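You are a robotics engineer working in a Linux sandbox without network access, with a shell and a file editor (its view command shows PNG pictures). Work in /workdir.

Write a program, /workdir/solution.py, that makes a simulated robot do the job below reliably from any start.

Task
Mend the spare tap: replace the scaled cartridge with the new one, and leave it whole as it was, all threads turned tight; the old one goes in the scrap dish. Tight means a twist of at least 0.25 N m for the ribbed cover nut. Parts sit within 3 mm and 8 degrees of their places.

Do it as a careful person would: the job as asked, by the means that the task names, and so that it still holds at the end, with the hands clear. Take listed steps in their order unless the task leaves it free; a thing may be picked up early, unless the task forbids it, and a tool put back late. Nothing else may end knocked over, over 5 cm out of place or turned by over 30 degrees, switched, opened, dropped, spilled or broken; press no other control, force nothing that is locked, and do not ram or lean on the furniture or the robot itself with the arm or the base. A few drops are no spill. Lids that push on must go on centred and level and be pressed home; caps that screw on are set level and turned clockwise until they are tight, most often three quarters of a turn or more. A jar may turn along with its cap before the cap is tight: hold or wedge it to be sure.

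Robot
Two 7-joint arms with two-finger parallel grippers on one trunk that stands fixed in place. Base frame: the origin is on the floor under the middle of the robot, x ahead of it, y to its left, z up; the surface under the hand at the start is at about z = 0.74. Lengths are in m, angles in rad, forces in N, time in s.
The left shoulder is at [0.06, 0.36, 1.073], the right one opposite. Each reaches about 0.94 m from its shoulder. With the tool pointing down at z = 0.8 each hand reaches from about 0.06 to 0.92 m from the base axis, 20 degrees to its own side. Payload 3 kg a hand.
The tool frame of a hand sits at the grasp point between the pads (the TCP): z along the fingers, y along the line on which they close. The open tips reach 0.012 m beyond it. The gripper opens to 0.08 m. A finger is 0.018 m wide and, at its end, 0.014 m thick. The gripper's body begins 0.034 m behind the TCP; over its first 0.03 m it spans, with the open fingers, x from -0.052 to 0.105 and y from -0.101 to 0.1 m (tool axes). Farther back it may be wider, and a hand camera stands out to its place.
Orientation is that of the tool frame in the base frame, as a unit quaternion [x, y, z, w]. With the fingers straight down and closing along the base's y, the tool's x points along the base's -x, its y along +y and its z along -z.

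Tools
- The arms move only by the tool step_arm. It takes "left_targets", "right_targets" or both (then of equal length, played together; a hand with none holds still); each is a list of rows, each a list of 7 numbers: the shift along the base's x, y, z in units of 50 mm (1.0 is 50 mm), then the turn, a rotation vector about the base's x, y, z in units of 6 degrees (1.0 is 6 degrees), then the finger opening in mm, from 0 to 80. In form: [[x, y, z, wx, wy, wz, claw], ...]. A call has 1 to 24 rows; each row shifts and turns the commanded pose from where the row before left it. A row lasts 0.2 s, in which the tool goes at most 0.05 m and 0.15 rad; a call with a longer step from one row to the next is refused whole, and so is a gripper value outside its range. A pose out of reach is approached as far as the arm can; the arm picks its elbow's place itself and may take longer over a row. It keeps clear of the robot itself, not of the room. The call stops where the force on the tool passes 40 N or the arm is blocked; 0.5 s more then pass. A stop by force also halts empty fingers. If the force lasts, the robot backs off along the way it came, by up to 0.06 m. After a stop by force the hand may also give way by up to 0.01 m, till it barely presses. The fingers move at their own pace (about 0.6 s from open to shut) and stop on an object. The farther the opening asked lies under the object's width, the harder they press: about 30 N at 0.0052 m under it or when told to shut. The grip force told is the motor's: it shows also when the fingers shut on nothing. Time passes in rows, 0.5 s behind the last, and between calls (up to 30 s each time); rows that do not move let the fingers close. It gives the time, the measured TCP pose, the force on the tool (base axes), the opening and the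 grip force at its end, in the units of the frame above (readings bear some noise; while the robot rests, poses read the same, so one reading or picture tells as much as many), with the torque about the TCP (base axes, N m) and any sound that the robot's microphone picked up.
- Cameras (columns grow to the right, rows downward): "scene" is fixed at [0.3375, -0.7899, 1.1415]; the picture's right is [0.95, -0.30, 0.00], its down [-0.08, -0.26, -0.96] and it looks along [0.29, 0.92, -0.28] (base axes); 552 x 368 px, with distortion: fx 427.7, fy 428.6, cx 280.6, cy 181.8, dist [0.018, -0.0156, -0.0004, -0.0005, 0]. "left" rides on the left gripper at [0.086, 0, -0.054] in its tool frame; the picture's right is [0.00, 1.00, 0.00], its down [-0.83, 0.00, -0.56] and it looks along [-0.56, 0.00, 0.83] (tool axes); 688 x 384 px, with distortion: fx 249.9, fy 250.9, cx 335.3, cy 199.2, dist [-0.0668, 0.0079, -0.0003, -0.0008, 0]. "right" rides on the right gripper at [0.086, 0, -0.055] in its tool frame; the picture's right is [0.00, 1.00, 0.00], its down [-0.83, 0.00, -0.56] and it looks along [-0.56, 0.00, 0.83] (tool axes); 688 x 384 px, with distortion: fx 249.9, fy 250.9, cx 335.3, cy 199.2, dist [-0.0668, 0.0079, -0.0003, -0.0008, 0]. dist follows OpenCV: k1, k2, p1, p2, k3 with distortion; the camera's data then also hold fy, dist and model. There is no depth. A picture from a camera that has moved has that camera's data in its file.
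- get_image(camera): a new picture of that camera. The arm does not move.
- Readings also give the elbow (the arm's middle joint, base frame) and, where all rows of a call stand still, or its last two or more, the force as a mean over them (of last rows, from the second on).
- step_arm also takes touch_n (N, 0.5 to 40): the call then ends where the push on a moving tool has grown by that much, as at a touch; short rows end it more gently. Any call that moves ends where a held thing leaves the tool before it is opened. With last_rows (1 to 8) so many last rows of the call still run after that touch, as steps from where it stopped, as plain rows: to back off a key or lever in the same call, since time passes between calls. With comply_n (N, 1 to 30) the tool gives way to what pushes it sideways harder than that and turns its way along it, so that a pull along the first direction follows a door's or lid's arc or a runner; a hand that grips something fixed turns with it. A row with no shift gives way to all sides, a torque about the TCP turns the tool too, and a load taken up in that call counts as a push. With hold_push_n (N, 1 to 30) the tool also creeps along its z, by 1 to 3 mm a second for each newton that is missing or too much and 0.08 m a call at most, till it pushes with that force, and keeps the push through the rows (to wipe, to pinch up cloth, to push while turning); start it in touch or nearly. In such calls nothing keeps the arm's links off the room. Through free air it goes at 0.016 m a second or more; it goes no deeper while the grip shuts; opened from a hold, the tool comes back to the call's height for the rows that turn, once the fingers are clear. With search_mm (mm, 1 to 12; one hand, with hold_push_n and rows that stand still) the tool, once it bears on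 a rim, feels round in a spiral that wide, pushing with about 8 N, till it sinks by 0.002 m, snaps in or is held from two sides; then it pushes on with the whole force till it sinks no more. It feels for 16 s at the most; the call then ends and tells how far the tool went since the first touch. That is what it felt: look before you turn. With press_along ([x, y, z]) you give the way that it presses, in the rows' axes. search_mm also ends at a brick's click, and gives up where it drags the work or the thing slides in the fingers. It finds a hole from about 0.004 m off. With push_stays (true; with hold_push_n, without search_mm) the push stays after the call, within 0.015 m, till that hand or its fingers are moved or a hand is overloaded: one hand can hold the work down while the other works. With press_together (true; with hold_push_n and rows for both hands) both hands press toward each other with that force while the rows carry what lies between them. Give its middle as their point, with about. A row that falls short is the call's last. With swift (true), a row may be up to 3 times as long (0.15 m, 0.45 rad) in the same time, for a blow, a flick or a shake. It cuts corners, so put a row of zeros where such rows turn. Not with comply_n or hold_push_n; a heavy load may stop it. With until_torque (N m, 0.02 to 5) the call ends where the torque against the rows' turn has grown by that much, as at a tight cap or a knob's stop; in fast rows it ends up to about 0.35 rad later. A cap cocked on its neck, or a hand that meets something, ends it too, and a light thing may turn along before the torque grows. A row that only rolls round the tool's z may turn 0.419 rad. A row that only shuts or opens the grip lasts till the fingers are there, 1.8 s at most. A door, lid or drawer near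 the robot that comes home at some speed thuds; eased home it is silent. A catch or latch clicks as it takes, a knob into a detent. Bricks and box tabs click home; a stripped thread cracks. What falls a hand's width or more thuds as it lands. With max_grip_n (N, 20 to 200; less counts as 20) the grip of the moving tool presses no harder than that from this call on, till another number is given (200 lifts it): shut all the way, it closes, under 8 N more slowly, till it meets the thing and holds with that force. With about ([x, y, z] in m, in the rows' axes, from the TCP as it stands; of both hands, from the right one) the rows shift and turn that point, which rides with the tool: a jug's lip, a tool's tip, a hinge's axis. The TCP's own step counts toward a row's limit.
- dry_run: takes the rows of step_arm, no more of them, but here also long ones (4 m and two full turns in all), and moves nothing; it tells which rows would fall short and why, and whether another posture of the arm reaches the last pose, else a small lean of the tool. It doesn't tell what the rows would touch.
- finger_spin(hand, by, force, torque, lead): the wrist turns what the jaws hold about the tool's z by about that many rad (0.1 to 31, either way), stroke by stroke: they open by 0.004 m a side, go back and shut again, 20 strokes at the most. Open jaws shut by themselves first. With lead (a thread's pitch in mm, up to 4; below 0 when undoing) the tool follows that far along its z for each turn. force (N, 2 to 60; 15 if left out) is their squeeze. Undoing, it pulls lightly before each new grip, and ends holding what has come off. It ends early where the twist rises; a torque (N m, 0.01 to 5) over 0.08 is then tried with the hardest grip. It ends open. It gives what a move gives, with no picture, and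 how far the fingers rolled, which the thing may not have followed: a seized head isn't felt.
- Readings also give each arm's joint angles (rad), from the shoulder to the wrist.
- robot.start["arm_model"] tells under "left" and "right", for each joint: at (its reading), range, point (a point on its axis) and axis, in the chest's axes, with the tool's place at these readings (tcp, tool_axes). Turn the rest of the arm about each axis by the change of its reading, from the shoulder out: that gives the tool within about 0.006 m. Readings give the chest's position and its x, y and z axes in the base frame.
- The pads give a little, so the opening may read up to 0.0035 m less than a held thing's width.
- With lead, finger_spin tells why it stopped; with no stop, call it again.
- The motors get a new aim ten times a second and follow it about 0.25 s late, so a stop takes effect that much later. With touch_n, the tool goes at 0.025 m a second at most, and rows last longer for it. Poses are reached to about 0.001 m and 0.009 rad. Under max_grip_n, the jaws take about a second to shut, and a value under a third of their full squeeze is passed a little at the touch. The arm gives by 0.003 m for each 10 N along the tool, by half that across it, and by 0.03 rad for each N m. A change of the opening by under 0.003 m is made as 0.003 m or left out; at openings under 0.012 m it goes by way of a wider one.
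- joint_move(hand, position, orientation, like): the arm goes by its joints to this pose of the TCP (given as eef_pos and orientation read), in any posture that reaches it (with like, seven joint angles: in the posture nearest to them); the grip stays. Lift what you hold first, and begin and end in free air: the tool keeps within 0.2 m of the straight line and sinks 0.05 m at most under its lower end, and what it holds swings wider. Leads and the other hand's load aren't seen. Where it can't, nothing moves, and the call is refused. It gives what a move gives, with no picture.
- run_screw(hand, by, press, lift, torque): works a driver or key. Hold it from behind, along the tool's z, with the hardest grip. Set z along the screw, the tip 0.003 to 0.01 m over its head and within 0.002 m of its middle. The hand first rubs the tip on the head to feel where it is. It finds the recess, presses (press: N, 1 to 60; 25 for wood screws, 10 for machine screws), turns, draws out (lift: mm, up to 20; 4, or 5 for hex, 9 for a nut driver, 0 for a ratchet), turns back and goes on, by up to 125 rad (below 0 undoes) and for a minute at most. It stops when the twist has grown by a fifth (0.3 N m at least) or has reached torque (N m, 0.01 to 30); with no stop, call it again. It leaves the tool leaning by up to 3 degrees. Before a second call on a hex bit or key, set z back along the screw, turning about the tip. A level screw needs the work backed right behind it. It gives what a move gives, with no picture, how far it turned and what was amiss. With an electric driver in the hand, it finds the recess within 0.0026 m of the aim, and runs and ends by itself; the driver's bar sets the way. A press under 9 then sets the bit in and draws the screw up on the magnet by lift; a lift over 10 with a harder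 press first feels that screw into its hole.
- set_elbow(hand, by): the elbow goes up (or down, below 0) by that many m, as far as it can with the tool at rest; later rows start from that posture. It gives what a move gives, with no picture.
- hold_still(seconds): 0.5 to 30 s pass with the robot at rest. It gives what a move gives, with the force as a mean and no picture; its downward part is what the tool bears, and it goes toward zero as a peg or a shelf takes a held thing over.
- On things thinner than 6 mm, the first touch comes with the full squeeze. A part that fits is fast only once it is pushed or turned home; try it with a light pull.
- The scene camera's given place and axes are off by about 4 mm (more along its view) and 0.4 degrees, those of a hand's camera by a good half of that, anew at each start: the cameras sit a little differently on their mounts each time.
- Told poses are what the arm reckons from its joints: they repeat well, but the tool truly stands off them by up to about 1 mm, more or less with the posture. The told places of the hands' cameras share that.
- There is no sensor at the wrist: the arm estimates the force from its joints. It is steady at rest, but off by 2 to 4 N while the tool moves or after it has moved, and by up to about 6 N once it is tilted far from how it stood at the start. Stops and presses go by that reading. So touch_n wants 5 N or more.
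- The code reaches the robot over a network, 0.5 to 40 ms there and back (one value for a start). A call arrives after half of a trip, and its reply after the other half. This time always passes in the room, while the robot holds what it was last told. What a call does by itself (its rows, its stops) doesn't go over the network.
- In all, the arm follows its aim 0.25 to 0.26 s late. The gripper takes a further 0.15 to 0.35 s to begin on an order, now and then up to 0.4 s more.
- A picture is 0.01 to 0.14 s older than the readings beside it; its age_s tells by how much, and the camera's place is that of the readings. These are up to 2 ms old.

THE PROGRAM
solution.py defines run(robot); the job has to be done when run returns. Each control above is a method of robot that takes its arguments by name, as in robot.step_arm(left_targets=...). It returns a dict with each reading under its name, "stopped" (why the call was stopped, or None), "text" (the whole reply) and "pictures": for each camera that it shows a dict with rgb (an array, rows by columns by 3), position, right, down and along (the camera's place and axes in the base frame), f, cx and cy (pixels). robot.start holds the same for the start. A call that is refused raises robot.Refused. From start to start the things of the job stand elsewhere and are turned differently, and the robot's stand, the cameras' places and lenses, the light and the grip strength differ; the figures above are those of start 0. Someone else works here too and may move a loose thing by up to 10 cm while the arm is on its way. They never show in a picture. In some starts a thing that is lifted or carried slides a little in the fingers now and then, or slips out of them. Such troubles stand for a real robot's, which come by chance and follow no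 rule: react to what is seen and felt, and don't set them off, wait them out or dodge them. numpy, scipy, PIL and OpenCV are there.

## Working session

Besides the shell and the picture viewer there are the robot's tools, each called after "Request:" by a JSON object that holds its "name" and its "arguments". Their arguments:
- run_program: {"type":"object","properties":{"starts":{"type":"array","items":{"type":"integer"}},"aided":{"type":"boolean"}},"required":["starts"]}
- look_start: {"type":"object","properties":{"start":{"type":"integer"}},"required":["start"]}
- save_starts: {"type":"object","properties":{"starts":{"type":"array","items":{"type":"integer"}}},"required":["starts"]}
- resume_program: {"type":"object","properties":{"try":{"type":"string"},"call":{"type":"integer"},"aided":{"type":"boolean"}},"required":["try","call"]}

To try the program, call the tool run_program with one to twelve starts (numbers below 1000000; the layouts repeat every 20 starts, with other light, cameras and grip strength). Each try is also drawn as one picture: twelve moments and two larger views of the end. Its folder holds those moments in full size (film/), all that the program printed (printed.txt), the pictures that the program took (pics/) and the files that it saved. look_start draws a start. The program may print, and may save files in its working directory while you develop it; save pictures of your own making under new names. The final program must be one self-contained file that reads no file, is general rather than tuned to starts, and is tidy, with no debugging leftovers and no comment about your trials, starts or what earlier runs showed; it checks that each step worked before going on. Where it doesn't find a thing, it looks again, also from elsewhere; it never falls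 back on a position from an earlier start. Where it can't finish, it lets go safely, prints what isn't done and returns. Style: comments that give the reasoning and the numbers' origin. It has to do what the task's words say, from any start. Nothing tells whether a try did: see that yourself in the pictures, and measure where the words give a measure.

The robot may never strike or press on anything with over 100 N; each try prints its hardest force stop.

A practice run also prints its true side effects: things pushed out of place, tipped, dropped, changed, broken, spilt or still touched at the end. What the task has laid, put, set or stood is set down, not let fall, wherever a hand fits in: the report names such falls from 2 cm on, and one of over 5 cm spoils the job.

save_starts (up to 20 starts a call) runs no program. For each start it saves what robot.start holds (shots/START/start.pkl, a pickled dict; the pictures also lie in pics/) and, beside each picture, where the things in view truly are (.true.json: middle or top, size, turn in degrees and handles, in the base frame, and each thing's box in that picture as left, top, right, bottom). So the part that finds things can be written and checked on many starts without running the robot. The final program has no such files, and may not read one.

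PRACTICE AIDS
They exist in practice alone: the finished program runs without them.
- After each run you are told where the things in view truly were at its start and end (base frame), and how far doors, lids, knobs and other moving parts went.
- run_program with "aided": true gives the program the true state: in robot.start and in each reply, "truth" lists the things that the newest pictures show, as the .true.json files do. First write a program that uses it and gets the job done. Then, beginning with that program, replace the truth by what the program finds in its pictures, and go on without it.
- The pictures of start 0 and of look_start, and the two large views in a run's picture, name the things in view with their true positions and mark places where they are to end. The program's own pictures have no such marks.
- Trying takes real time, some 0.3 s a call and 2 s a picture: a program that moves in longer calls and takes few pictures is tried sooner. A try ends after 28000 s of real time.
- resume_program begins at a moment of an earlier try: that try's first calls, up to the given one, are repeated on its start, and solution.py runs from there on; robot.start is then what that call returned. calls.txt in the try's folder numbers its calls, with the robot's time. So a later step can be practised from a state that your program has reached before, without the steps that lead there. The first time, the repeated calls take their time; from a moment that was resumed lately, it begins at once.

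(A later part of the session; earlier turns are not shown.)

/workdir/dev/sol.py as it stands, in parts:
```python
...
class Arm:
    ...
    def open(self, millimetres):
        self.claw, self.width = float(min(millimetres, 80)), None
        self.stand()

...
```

```bash
cd /workdir; cp dev/final_5.py solution.py; cat src/c_model.py
```

```text
# ---------------------------------------------------------------- the parts

def lathe(profile, step):
    """Samples (point, normal, area, colour) of a turned shape; profile: (radius, height, colour up to here) in mm."""
    samples = []
    for (r0, z0, _), (r1, z1, colour) in zip(profile, profile[1:]):
        length = np.hypot(r1 - r0, z1 - z0)
        rings = max(1, round(length / step))
        for share in (np.arange(rings) + 0.5) / rings:
            r, z = r0 + share * (r1 - r0), z0 + share * (z1 - z0)
            count = max(6, round(2 * np.pi * r / step))
            for angle in (np.arange(count) + share * rings / 2) * 360 / count:
                out = flat(angle)
                samples.append((r * out + z * UP, ((z1 - z0) * out - (r1 - r0) * UP) / length,
                                2 * np.pi * r / count * length / rings, colour))
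    return samples


def brick(middle, size, colour, step, pitch=0.0):
    """Samples of a box (mm) whose x axis rises by pitch degrees."""
    samples, turn = [], rot('y', -pitch)
    for axis, sign in itertools.product(range(3), (-1, 1)):
        counts = [1 if k == axis else max(2, round(size[k] / step)) for k in range(3)]
        for cell in itertools.product(*map(range, counts)):
            point = ((np.array(cell) + 0.5) / counts - 0.5) * size
            point[axis] = sign * size[axis] / 2
            samples.append((middle + turn @ point, sign * turn[:, axis],
                            np.prod(size) / size[axis] / np.prod(counts), colour))
    return samples


def outline(samples):
    return np.array([sample[0] for sample in samples]) / 1000


def passes_through(points, sight, radius, low, high):
    """Whether rays from points along sight enter an upright cylinder round the z axis."""
    across = np.maximum(sight[..., 0] ** 2 + sight[..., 1] ** 2, 1e-9)
    nearest = -(points[:, 0] * sight[..., 0] + points[:, 1] * sight[..., 1]) / across
    half = np.sqrt(np.maximum(nearest ** 2 - (points[:, 0] ** 2 + points[:, 1] ** 2 - radius ** 2) / across, 0))
    climb = np.where(abs(sight[..., 2]) < 1e-6, 1e-6, sight[..., 2])
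    first, second = (low - points[:, 2]) / climb, (high - points[:, 2]) / climb
    enters = np.maximum(np.maximum(nearest - half, np.minimum(first, second)), 0)
    return np.minimum(nearest + half, np.maximum(first, second)) - enters > 0.0005


class Model:
    """A loose thing, with the origin under its foot and z along its axis. All lengths are given in mm.

    middle   the point that it is searched and turned about
    telling  the colours that give it away from afar
    rests    the ways that it can lie: (turn from upright, number of headings to try)
    enough   the least agreement and explained area (mm2) that count as having seen it; about 40 % of what the
             thing gives in the open, so that it may be half hidden
    cores    solid cylinders (radius, from, to) that hide some of it; mouth: the radius of an open foot
    seat     the foot's height over the bench when it is home on the tap
    hold     where it is gripped upright (height, width); waist: the same when it lies
    spine    points (x, z) at which it may also be pinched when it lies in a tight place
    """

    def __init__(self, name, samples, middle, telling, rests, enough, cores=(), mouth=0, seat=0, hold=(0, 0),
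                 waist=(0, 0), spine=()):
        points, normals, areas, colours = zip(*[sample for sample in samples if sample[3]])
        self.name, self.telling, self.enough = name, telling, enough
        self.points, self.normals, self.areas = np.float32(points) / 1000, np.float32(normals), np.float32(areas)
        self.colours = np.array([COLOURS.index(c) for c in colours])
        self.middle, self.cores, self.mouth = np.array(middle) / 1000, np.reshape(cores, (-1, 3)) / 1000, mouth / 1000
        self.seat, self.hold, self.waist = seat / 1000, np.array(hold) / 1000, np.array(waist) / 1000
        self.spine = [np.array([x, 0, z]) / 1000 for x, z in spine]
        self.skin = skin = outline(samples)
        self.faces = np.array([sample[1] for sample in samples])
        self.outline = skin[::3]
        self.top = skin[np.hypot(skin[:, 0], skin[:, 1]) < 0.02, 2].max()  # near the axis, so without the lever
        self.rests = [(turn, ((self.middle - skin) @ turn[2]).max(), headings) for turn, headings in rests]

    def match(self, views, axes, origins, every=1):
        """How well a stack of poses explains the views: per pose and sample, the evidence and its weight, which
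        is the area that the sample turns to the camera."""
        points, normals, colours = self.points[::every], self.normals[::every], self.colours[::every]
        axes, origins = np.float32(axes), np.float32(origins)
        world = points @ axes.transpose(0, 2, 1) + origins[:, None]
        up = axes[:, 2, :]
        mirror = colours == COLOURS.index('chrome')
        gained = weights = 0
        for view in views:
            eye = np.float32(view.place()[0])
            sight = np.einsum('pji,pj->pi', axes, eye - origins)[:, None] - points
            distance = np.sqrt(np.einsum('psi,psi->ps', sight, sight))
            sight /= distance[..., None]
            facing = np.einsum('psi,si->ps', sight, normals)
            weight = self.areas[::every] * every * np.maximum(facing, 0) * (distance.mean() / distance) ** 2
            if mirror.any():  # chrome is grey only where it mirrors the room; where it mirrors the bench it is wood
                rise = 2 * facing * (up @ normals.T) - np.einsum('psi,pi->ps', sight, up)
                weight *= np.where(mirror, ramp(rise, -0.05, 0.25), 1)
            for core in self.cores:
                weight *= ~passes_through(points, sight, *core)
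            if self.mouth:  # the inside shows only through the open foot
                hollow = (np.hypot(points[:, 0], points[:, 1]) < self.mouth + 1e-4) & (normals[:, 2] < 0.5)
                exits = points[:, :2] + sight[..., :2] * points[:, 2:] / np.maximum(-sight[..., 2:], 1e-3)
                weight *= ~hollow | (np.linalg.norm(exits, axis=2) < self.mouth)
            pixels, inside = view.project(world)
            pixels = np.where(inside[..., None], pixels, 1).astype(np.float32)
            weight *= inside * (cv2.remap(view.clear, pixels, None, cv2.INTER_NEAREST) > 0)
            pixels[..., 1] += colours * view.a.shape[0]  # the colours' layers are stacked into one tall image
            layers = view.evidence.reshape(-1, view.a.shape[1])
            gained = gained + weight * cv2.remap(layers, pixels, None, cv2.INTER_LINEAR)
            weights = weights + weight
        return gained / len(views), weights / len(views)

    def fit(self, views, pose, spread, rounds=9, every=1):
        """Cross-entropy search round pose; spread: three shifts (mm) and three turns, along the base's axes.
        The best sixth of each round sets the next; the spread also widens while the mean is still on the move."""
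        random = np.random.default_rng(0)
        mean, width = np.zeros(6), np.array(spread, float)

        def poses(steps):
            axes = Rotation.from_rotvec(np.radians(steps[:, 3:])).as_matrix() @ pose.axes
            return axes, pose @ self.middle + steps[:, :3] / 1000 - axes @ self.middle

        for _ in range(rounds):
            steps = mean + width * random.standard_normal((16 * np.count_nonzero(spread), 6))
            steps[0] = mean
            score = self.match(views, *poses(steps), every)[0].sum(1)
            best = steps[np.argsort(-score)[:len(steps) // 6]]
            width = 0.3 * width + 0.7 * np.sqrt(best.var(0) + 0.5 * (best.mean(0) - mean) ** 2)
            mean = best.mean(0)
        axes, origins = poses(mean[None])
        return self.rate(views, Pose(axes[0], origins[0]))

    def rate(self, views, pose):
        """Notes on pose the area that it explains (mm2) and how well its colours in view agree (-1 to 1)."""
        gained, weights = (x[0] for x in self.match(views, pose.axes[None], pose.origin[None]))
        groups = [self.colours == colour for colour in np.unique(self.colours)]
        shares = [gained[group].sum() / weights[group].sum() for group in groups if weights[group].sum() > 10]
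        pose.explains, pose.agrees = float(gained.sum()), float(np.mean(shares or [-1]))
        if self is HANDLE and pose.lean < 45:  # from above, only the dots tell its top from its underside
            dots = [pair for view in views for pair in dot_pairs(view, pose @ (0, 0, self.top), 0.012)]
            pose.explains *= 1.15 if any(strength > 0.2 for strength, _, _ in dots) else 0.9
        return pose

    def resting(self, views, place, floor):
        """The best pose of the part at rest near place, for each way that it can lie; the likeliest first.
        A coarse grid (6 mm) gives the start, and the fit covers the gaps of that grid."""
        found = []
        for turn, height, headings in self.rests:
            shifts = level_grid(np.zeros(3), 0.012, 0.006).reshape(-1, 3)
            axes = np.repeat(rot('z', np.arange(headings) * 360 / headings) @ turn, len(shifts), 0)
            origins = at(place, floor + height) + np.tile(shifts, (headings, 1)) - axes @ self.middle
            best = self.match(views, axes, origins, 5)[0].sum(1).argmax()
            swing = 200 / headings if headings > 1 else 0
            found.append(self.fit(views, Pose(axes[best], origins[best]), (5, 5, 0, 0, 0, swing), rounds=6, every=3))
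        return sorted(found, key=lambda pose: -pose.explains)

    def tumbled(self, views, place, rests):
        """The best pose near place when the part may lean on something: any turn, any height. The search starts
        from the poses at rest and from the best of 9000 at random, which leave gaps of some 15 degrees."""
        random = np.random.default_rng(0)
        axes = Rotation.random(9000, random).as_matrix()
        origins = place + random.normal(0, 0.011, (len(axes), 3)) - axes @ self.middle
        best = np.argsort(-self.match(views, axes, origins, 11)[0].sum(1))[:4]
        found = [self.fit(views, pose, (5, 5, 7, 15, 15, 15), rounds=8, every=5)
                 for pose in rests + [Pose(axes[k], origins[k]) for k in best]]
        return self.fit(views, max(found, key=lambda pose: pose.explains), (2, 2, 3, 5, 5, 5), every=2)

    def pinched(self, grasp):
        """What pads of 18 by 20 mm close on when the part has this pose in the tool frame: its middle and its
        width along y. None unless they meet it face to face and within 22 degrees of square, as friction asks."""
        points, facing, sides = grasp @ self.skin, self.faces @ grasp.axes[1], []
        inside = (abs(points[:, 0]) < 0.009) & (abs(points[:, 2]) < 0.010)
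        for sign in (-1, 1):
            out = np.where(inside, sign * points[:, 1], -1)
            touched = inside & (out > out.max() - 0.001) & (sign * facing > 0.93)
            if not touched.any():
                return None
            sides.append(points[touched].mean(0))
        x, width, z = sides[1] - sides[0]
        return (sides[0][1] + width / 2, width) if width < 0.073 and np.hypot(x, z) < 0.3 * width else None


def cartridge_model(name, body, collar, middle, telling, enough):
    """A body 35 mm across, a collar and a square stem of 9 mm, by which it is held; the key points along x."""
    profile = [(0, 0, None), (17.5, 0, None), (17.5, 3, None), (17.5, 37, body), (16.5, 38, body), (12, 38, body),
               (12, 49, collar), (5, 49, collar)]
    return Model(name, lathe(profile, 2.2) + brick((0, 0, 59), (9, 9, 20), 'brass', 1.8), (0, 0, middle), telling,
                 [(np.eye(3), 1), (rot('y', 90), 12)], enough,
                 cores=[(17.4, 0, 37.5), (11.9, 37, 48.9), (4.4, 48, 68.9)], seat=84.5, hold=(63, 9), waist=(25, 35),
                 spine=[(0, 12), (0, 30), (0, 62)])


def dish_model():
    """108 by 83 by 22 mm with round corners. The eye sees a red patch as large as its rim; the hand meets its walls."""
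    top = [((x, y, 22), UP, 3.5 ** 2, 'red') for x in np.arange(-52.5, 53, 3.5) for y in np.arange(-40.25, 41, 3.5)
           if np.hypot(max(abs(x) - 43, 0), max(abs(y) - 30.5, 0)) < 11]
    box = brick((0, 0, 11), (108, 83, 22), None, 3)
    model = Model('scrap dish', top + box, (0, 0, 11), ['red'], [(np.eye(3), 18)], (0.35, 2500))
    model.outline = outline([sample for sample in box if sample[1][2] == 0])[::3]
    return model


def nut_model():
    """A cup 51 mm across its ribs and open below, with a hole for the cartridge's collar."""
    profile = [(0, 26, None), (12.5, 26, 'hole'), (22, 26, 'dull'), (22, 4, 'chrome'), (22, 0, None),
               (25.5, 0, 'chrome'), (25.5, 22, 'chrome'), (23, 29, 'chrome'), (12.5, 29, 'chrome'), (0, 29, 'hole')]
    rests = [(np.eye(3), 1), (rot('y', 90), 12), (rot('y', 180), 1)]
    return Model('cover nut', lathe(profile, 2.0), (0, 0, 14.5), ['dull'], rests, (0.3, 400),
                 mouth=22, seat=97, hold=(25, 51), waist=(13, 51), spine=[(0, 13)])


def handle_model():
    """A hub 44 mm across, with a lever along x that rises by 10 degrees. It lies on its foot, tipped onto the
    lever's end, on its back or on either side. The lever is thin, so the headings are tried every 6 degrees."""
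    hub = [(0, 0, None), (22, 0, 'chrome'), (22, 29, 'chrome'), (20, 31, 'chrome'), (10, 33.6, 'chrome'),
           (0, 34.4, 'chrome')]
    turns = [np.eye(3), rot('y', 25), rot('y', -6) @ rot('x', 180), *(rot('y', 6.5) @ rot('x', [90, -90]))]
    return Model('handle', lathe(hub, 2.5) + brick((60, 0, 35), (83, 21, 8), 'chrome', 2.5, 10), (15, 0, 24), ['dull'],
                 [(turn, 60) for turn in turns], (0.4, 800), seat=129, hold=(19, 44), waist=(8, 44),
                 spine=[(0, 12), (40, 31.5), (65, 36)])


NEW = cartridge_model('new cartridge', 'blue', 'pale', 25, ['blue'], (0.28, 300))
OLD = cartridge_model('scaled cartridge', 'brown', 'beige', 45, ['beige', 'brass'], (0.22, 220))
DISH, NUT, HANDLE = dish_model(), nut_model(), handle_model()

# The fixed tap, with x along the lever: its block, and its body with the spout, the outlet and the block's two feet.
BLOCK = outline(brick((0, 0, 15), (100, 120, 30), None, 7))
TAP = outline(lathe([(27, 30, None), (24, 115, None), (0, 115, None)], 7)
              + brick((0, 88, 70), (24, 130, 36), None, 6) + brick((0, 135, 56), (22, 22, 16), None, 6)
              + brick((0, 70, 3), (24, 22, 6), None, 6) + brick((0, -70, 3), (24, 22, 6), None, 6))


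def key_heading(views, origin):
    """Where the key points on the upright new cartridge. From above, the key (5 mm wide, or 15 degrees) makes the
    blue outline bulge by 3 mm just under the body's top. In a slanting view the body's own side hides that, so
    such a view counts for less: a third at 20 degrees."""
    headings, bulge = np.arange(0, 360, 3), 0
    rays = origin + 0.037 * UP + np.linspace(0.015, 0.023, 17)[:, None, None] * np.array([flat(h) for h in headings])
    for view in views:
        reach = view.sample(ramp(view.b - view.a, 0.4, 1.0), rays)[0].sum(0)
        sight = view.place()[0] - origin
        weight = (sight[2] / np.linalg.norm(sight)) ** 16
        bulge += weight * np.maximum(reach - np.maximum(np.roll(reach, 7), np.roll(reach, -7)), 0)
    return headings[ndimage.gaussian_filter1d(bulge, 1.5, mode='wrap').argmax()]


def likely_places(views, model, heights):
    """Points at these heights, in the square metre before the robot, where the views agree on a patch of each of the
    part's telling colours; the likeliest first. The blur is a quarter of a part's width."""
    step = 0.005
    grids = np.array([level_grid(np.array([0.5, 0.0, TABLE + height]), 0.5, step) for height in heights])
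    values = np.zeros(grids.shape[:3])
    for value, grid in zip(values, grids):
        layers = []
        for view in views:
            samples = [view.sample(np.maximum(view.shows(colour), 0), grid) for colour in model.telling]
            patches = np.min([cv2.GaussianBlur(shown, (0, 0), 0.012 / step) for shown, _ in samples], 0)
            # Each of two colours has a quarter of the room that one would have.
            layers.append(np.ma.masked_array(patches * len(samples) ** 2, ~samples[0][1]))
        layers = np.ma.array(layers)
        value[:] = (np.ma.median(layers, 0) + layers.min(0)).filled(0) / 2 * (layers.count(0) >= min(2, len(views)))
    peaks = np.argwhere((values == ndimage.maximum_filter(values, 7)) & (values > 0.08))
    return [grids[tuple(peak)] for peak in sorted(peaks, key=lambda peak: -values[tuple(peak)])]
```

View /workdir/runs/060_start272/film.png

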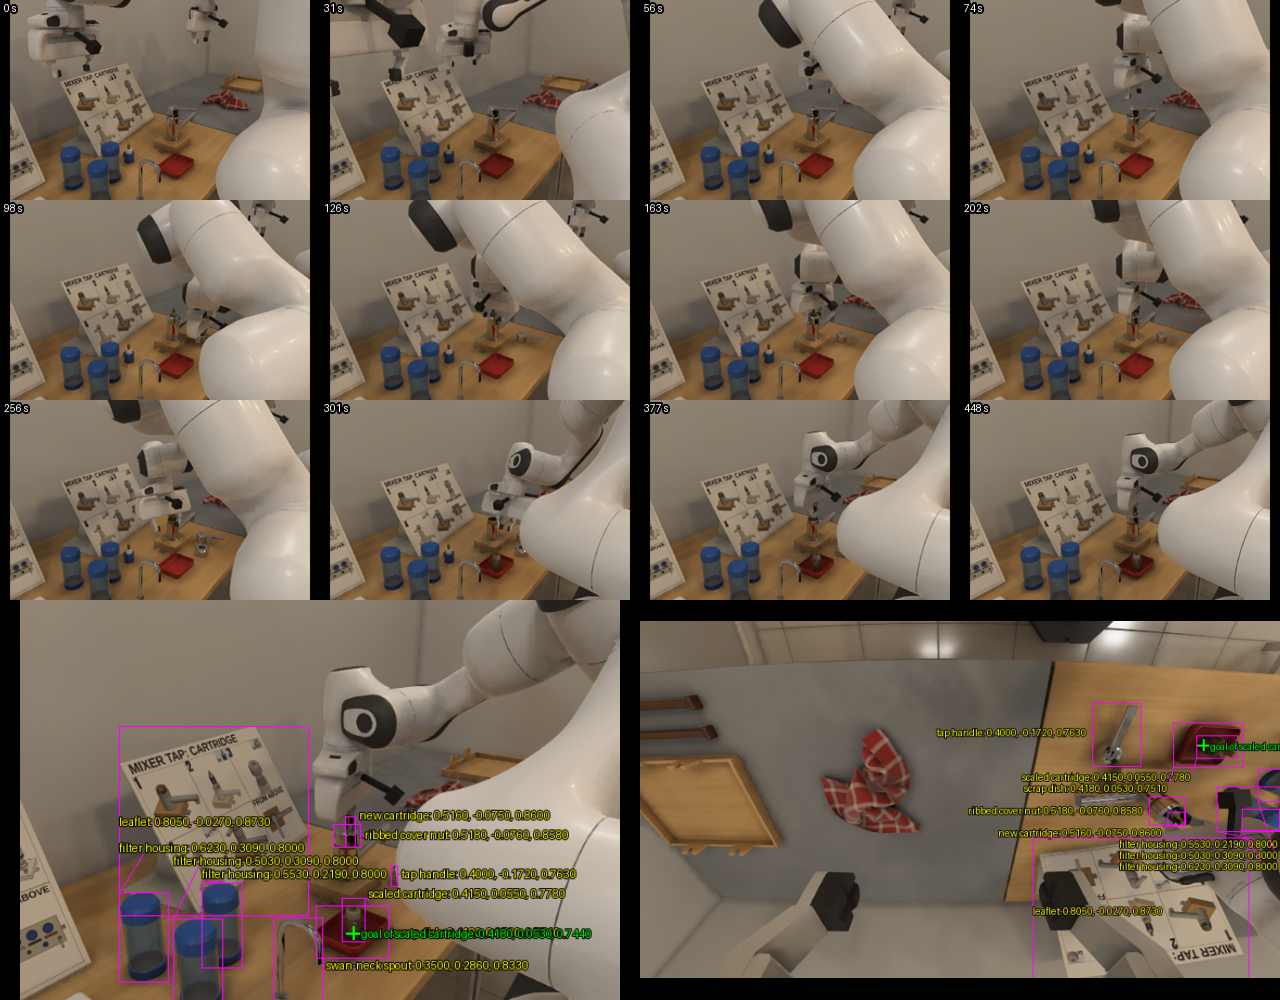

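```bash
cd /workdir; python3 -c "
from PIL import Image, ImageDraw
import glob
fs=[]
for s,(a,b) in ((270,(13,21)),(271,(13,21))):
    f=sorted(glob.glob(f'runs/059_start{s}/pics/*_left.png')+glob.glob(f'runs/059_start{s}/pics/*_right.png'))
    f=[x for x in f if '/000_' not in x]
    fs+=f[a:b]
w,h=516,288
o=Image.new('RGB',(w*4,h*4))
for k,f in enumerate(fs):
    i=Image.open(f).convert('RGB').resize((w,h)); ImageDraw.Draw(i).text((5,5),f[9:],fill=(255,255,0)); o.paste(i,((k%4)*w,(k//4)*h))
o.save('v/a.png')
"; cat dev/off.py; cat dev/debug.py
```

```text
import sys,pickle,json,glob,os,time
sys.path.insert(0,'/workdir/dev')
import numpy as np,cv2
np.set_printoptions(precision=4, suppress=True, linewidth=170)
src=''.join(open(f).read() for f in sorted(glob.glob('/workdir/src/[a-z]_*.py')))
open('/workdir/dev/sol.py','w').write(src)
from sol import *
def V(f,cams):
    p=pickle.load(open(f,'rb'))
    h=min(('left','right'),key=lambda h:np.linalg.norm(p[h+'_pos']-p['position']))
    v=View(p,cams.setdefault(h,Camera()),Pose(Rotation.from_quat(p[h+'_quat']).as_matrix(),p[h+'_pos']),p[h+'_opening'],p.get('holding',False)); v.side=h; v.name=f
    return v
def bgr(v): return v.picture['rgb'][:,:,::-1].copy()
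def grid_im(ims,cols):
    H=max(i.shape[0] for i in ims);W=max(i.shape[1] for i in ims)
    ims=[cv2.copyMakeBorder(i,0,H-i.shape[0],0,W-i.shape[1],0) for i in ims]
    while len(ims)%cols: ims.append(np.zeros_like(ims[0]))
    return np.vstack([np.hstack(ims[i:i+cols]) for i in range(0,len(ims),cols)])
def calib(views,guess,cam):
    obs=[]
    for v in views:
        q=dot_pairs(v,guess,0.02)
        if q: obs.append((v,v.project(np.array(q[0][1:]))[0]))
    def res(x):
        d=flat(x[3])*DOT_GAP/2; P=np.array([x[:3]+d,x[:3]-d]); m=x[4:]
        return np.r_[np.concatenate([(v.project(P,m)[0]-uv).ravel() for v,uv in obs])/0.5,m[:3]/0.002,m[3:]/0.005,(x[2]-DOTS_Z)/0.0005]
    s=least_squares(res,np.r_[guess,90,np.zeros(6)],loss='soft_l1',x_scale=np.r_[[1e-3]*3,1,[1e-3]*3,[3e-3]*3])
    cam.mount=s.x[4:]; return s.x
def overlay(v,model,pose,r=45,size=220):
    g,w=model.match([v],pose.axes[None],pose.origin[None])
    c=v.project((pose@model.middle)[None])[0][0]; k=size/(2*r)
    M=np.float32([[k,0,size/2-k*c[0]],[0,k,size/2-k*c[1]]])
    im=cv2.warpAffine(bgr(v),M,(size,size),flags=cv2.INTER_CUBIC); im2=im.copy()
    uv=v.project(pose@model.points)[0]
    for q,gg,ww in zip(uv,g[0],w[0]):
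        if ww>0.02:
            x,y=(q-c)*k+size/2; cv2.circle(im2,(int(x),int(y)),1,(0,255,0) if gg>0 else (0,0,255),-1)
    return np.vstack([im,im2])
def RV(run,n):
    d=pickle.load(open(f'{run}/V{n:03d}.pkl','rb')); p=d['p']; p['rgb']=cv2.imread(f'{run}/V{n:03d}.png')[:,:,::-1].copy()
    c=Camera(); c.mount=d['mount']; c.wood=d['wood']
    v=View(p,c,Pose(*d['hand']),d['opening']); v.d=d; v.truth=d['truth']; v.side=d['side']; v.name=f'{run}/{n}'
    return v
def R_(s): return sorted(glob.glob(f'/workdir/runs/*_start{s}'))[-1]
def mapim(run):
    P,B=pickle.load(open(run+'/map.pkl','rb'))
    H=np.zeros((90,120)); ij=lambda P:(np.round((P[:,0]-0.1)/CELL).astype(int),np.round((P[:,1]+0.6)/CELL).astype(int))
    H[ij(B)]=0.02; np.maximum.at(H,ij(P),P[:,2]-TABLE+0.03)
    return cv2.resize(cv2.applyColorMap(np.uint8(np.clip(H/0.33,0,1)*255),cv2.COLORMAP_TURBO),None,fx=5,fy=5,interpolation=0)
MODELS={m.name:m for m in (NEW,OLD,NUT,HANDLE,DISH)}
TN={'cover nut':'ribbed cover nut','handle':'tap handle'}
def bench_at(run,n):
    v=RV(run,n); j=Bench.__new__(Job); j.fixed,j.cells=pickle.load(open(run+'/map.pkl','rb'))
    j.tap=Pose(*v.d['tap']); j.parts={MODELS[k]:Pose(*q) for k,q in v.d['parts'].items()}; j.fallen={MODELS[k] for k in v.d.get('fallen',[])}; j.held=None
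    return j
def PP(p,m): return 'mid%s l%.0f y%.0f ag%.2f ex%.0f'%(((p@m.middle)*1000).round(),p.lean,p.yaw,p.agrees,p.explains)


# ---------------- development only ----------------
import pickle as _pk, traceback as _tb, time as _tm
np.set_printoptions(precision=4, suppress=True, linewidth=170)
_S = dict(n=0, truth={}, log=open('log.txt', 'w'), job=None, depth=0, t=0, calls=0)
def LOG(*a):
    print('%4.0f' % _S['t'] + '  ' * _S['depth'], *a, file=_S['log'], flush=True)
def _f(x):
    if isinstance(x, Pose):
        return 'P(%s y%.1f l%.1f%s)' % ((x.origin * 1000).round(1), x.yaw, x.lean, ' ag%.2f ex%.0f []' % (x.agrees, x.explains) if x.explains else '')
    if isinstance(x, (Model, Arm)): return x.name
    if isinstance(x, View): return 'V%d' % x.n
    if isinstance(x, np.ndarray): return str(np.r_[x[:3] * 1000, x[3:]].round(1)) if x.shape in ((5,), (3,)) else 'arr%s' % (x.shape,)
    if isinstance(x, (list, tuple)): return '[' + ','.join(map(_f, x[:2])) + (',..' if len(x) > 2 else '') + ']'
    if isinstance(x, float): return '%.4g' % x
    return '' if callable(x) else str(x)
def _truth(name):
    key = {'cover nut': 'ribbed cover nut', 'handle': 'tap handle'}.get(name, name)
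    t = _S['truth'].get(key)
    return 'T%s y%s t%s z%s @V%d' % (t.get('centre'), t.get('yaw'), t.get('tilt'), t.get('foot_top_z'), t['n']) if t else ''
def _wrap(cls, name, quiet=False):
    f = getattr(cls, name)
    def g(self, *a, **k):
        if not quiet: LOG(name + '(' + ', '.join(map(_f, a[:3])) + ')')
        _S['depth'] += 1
        try: r = f(self, *a, **k)
        except Exception as e:
            LOG('!!', name, repr(e)); raise
        finally: _S['depth'] -= 1
        m = next((x for x in a if isinstance(x, Model)), None) or getattr(self, 'held', None)
        extra = ''
        if cls is Arm:
            extra = '@%s F%s T%s op%.1f g%s' % (_f(self.here), self.reading('ft_force'), self.reading('torque')[2], self.opening * 1000, self.reading('grip_force'))
        elif m and name in ('inspect', 'in_hand', 'find'):
            extra = _truth(m.name) + (' hand ' + _f(self.arm.here) + ' grasp ' + _f(self.grasp) if name == 'in_hand' else '')
        if r is not None or quiet: LOG((name + '(' + ', '.join(map(_f, a[:2])) + ')' if quiet else '') + ' ->', _f(r), extra)
        return r
    setattr(cls, name, g)
for _n in 'inspect survey pick set_down prepare take_off scrap_old seat_new screw_nut_on press_handle_on turn_over'.split(): _wrap(Job, _n)
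for _n in 'feel plan_pick centre_on_nut candidates twist work_in'.split(): _wrap(Job, _n, True)
_fit = Model.fit
def fit(self, views, pose, spread, *a, **k):
    r = _fit(self, views, pose, spread, *a, **k)
    if self is HANDLE and spread == (0, 0, 0, 0, 0, 6): LOG('final handle', _f(r), _truth('handle'))
    return r
Model.fit = fit
for _n in ('lower', 'grip', 'turn', 'unwind'): _wrap(Arm, _n, True)
_follow = Arm.follow
def follow(self, way, step):
    try: return _follow(self, way, step)
    finally: LOG('  ~~', self.name, _f(self.here), 'E', self.reading('elbow'), 'J', self.reading('joint angles'), 'held' if self.width else '')
Arm.follow = follow
_note, _look = Arm.note, Arm.look
def note(self, reply):
    _S['t'] = reply.get('time_s', _S['t']); _S['calls'] += 1
    if 'elbow' in reply['text'].split('\n')[0]: LOG('  << elbow', reply['text'].split('\n')[0][:80])
    for line in reply['text'].split('\n'):
        if line.startswith(('heard', 'fingers rolled')): LOG('  <<', line)
        if 'out of reach' in line: LOG('  !! reach', line[-110:])
    if reply['stopped'] and 'as was asked' not in reply['stopped']: LOG('  << stopped', reply['stopped'][:110], reply.get(self.name + '_eef_pos'))
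    t = reply.get('truth')
    for x in (t.get('things', []) if isinstance(t, dict) else t) or []:
        if 'centre' in x: _S['truth'][x['name']] = dict(x, n=_S['n'])
    return _note(self, reply)
def look(self):
    v = _look(self); v.n = _S['n']; _S['n'] += 1
    p = dict(v.picture); rgb = p.pop('rgb'); job = _S['job']
    cv2.imwrite('V%03d.png' % v.n, rgb[:, :, ::-1])
    pl = lambda q: (q.axes, q.origin) if q else None
    _pk.dump(dict(p=p, side=self.name, hand=pl(self.pose), opening=self.opening, mount=self.camera.mount, wood=self.camera.wood,
                  truth={k: t for k, t in _S['truth'].items() if t['n'] == v.n}, tap=pl(job.tap), grasp=pl(job.grasp), parts={m.name: pl(q) for m, q in job.parts.items()}, held=job.held and job.held.name, fallen=[m.name for m in job.fallen]), open('V%03d.pkl' % v.n, 'wb'))
    return v
Arm.note, Arm.look = note, look
_init = Job.__init__
def init(self, robot): _S['job'] = self; _init(self, robot)
Job.__init__ = init
_run = run
def run(robot):
    t0 = _tm.time()
    try: _run(robot)
    except Exception:
        LOG(_tb.format_exc()); print(_tb.format_exc()[-150:])
    job = _S['job']
    _pk.dump((job.fixed, job.cells), open('map.pkl', 'wb'))
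    LOG('END tap', _f(job.tap), job.main.name, 'mount', job.main.camera.mount, 'pics', _S['n'], 'real %.0f' % (_tm.time() - t0), 'cpu %.0f' % _tm.process_time())
```

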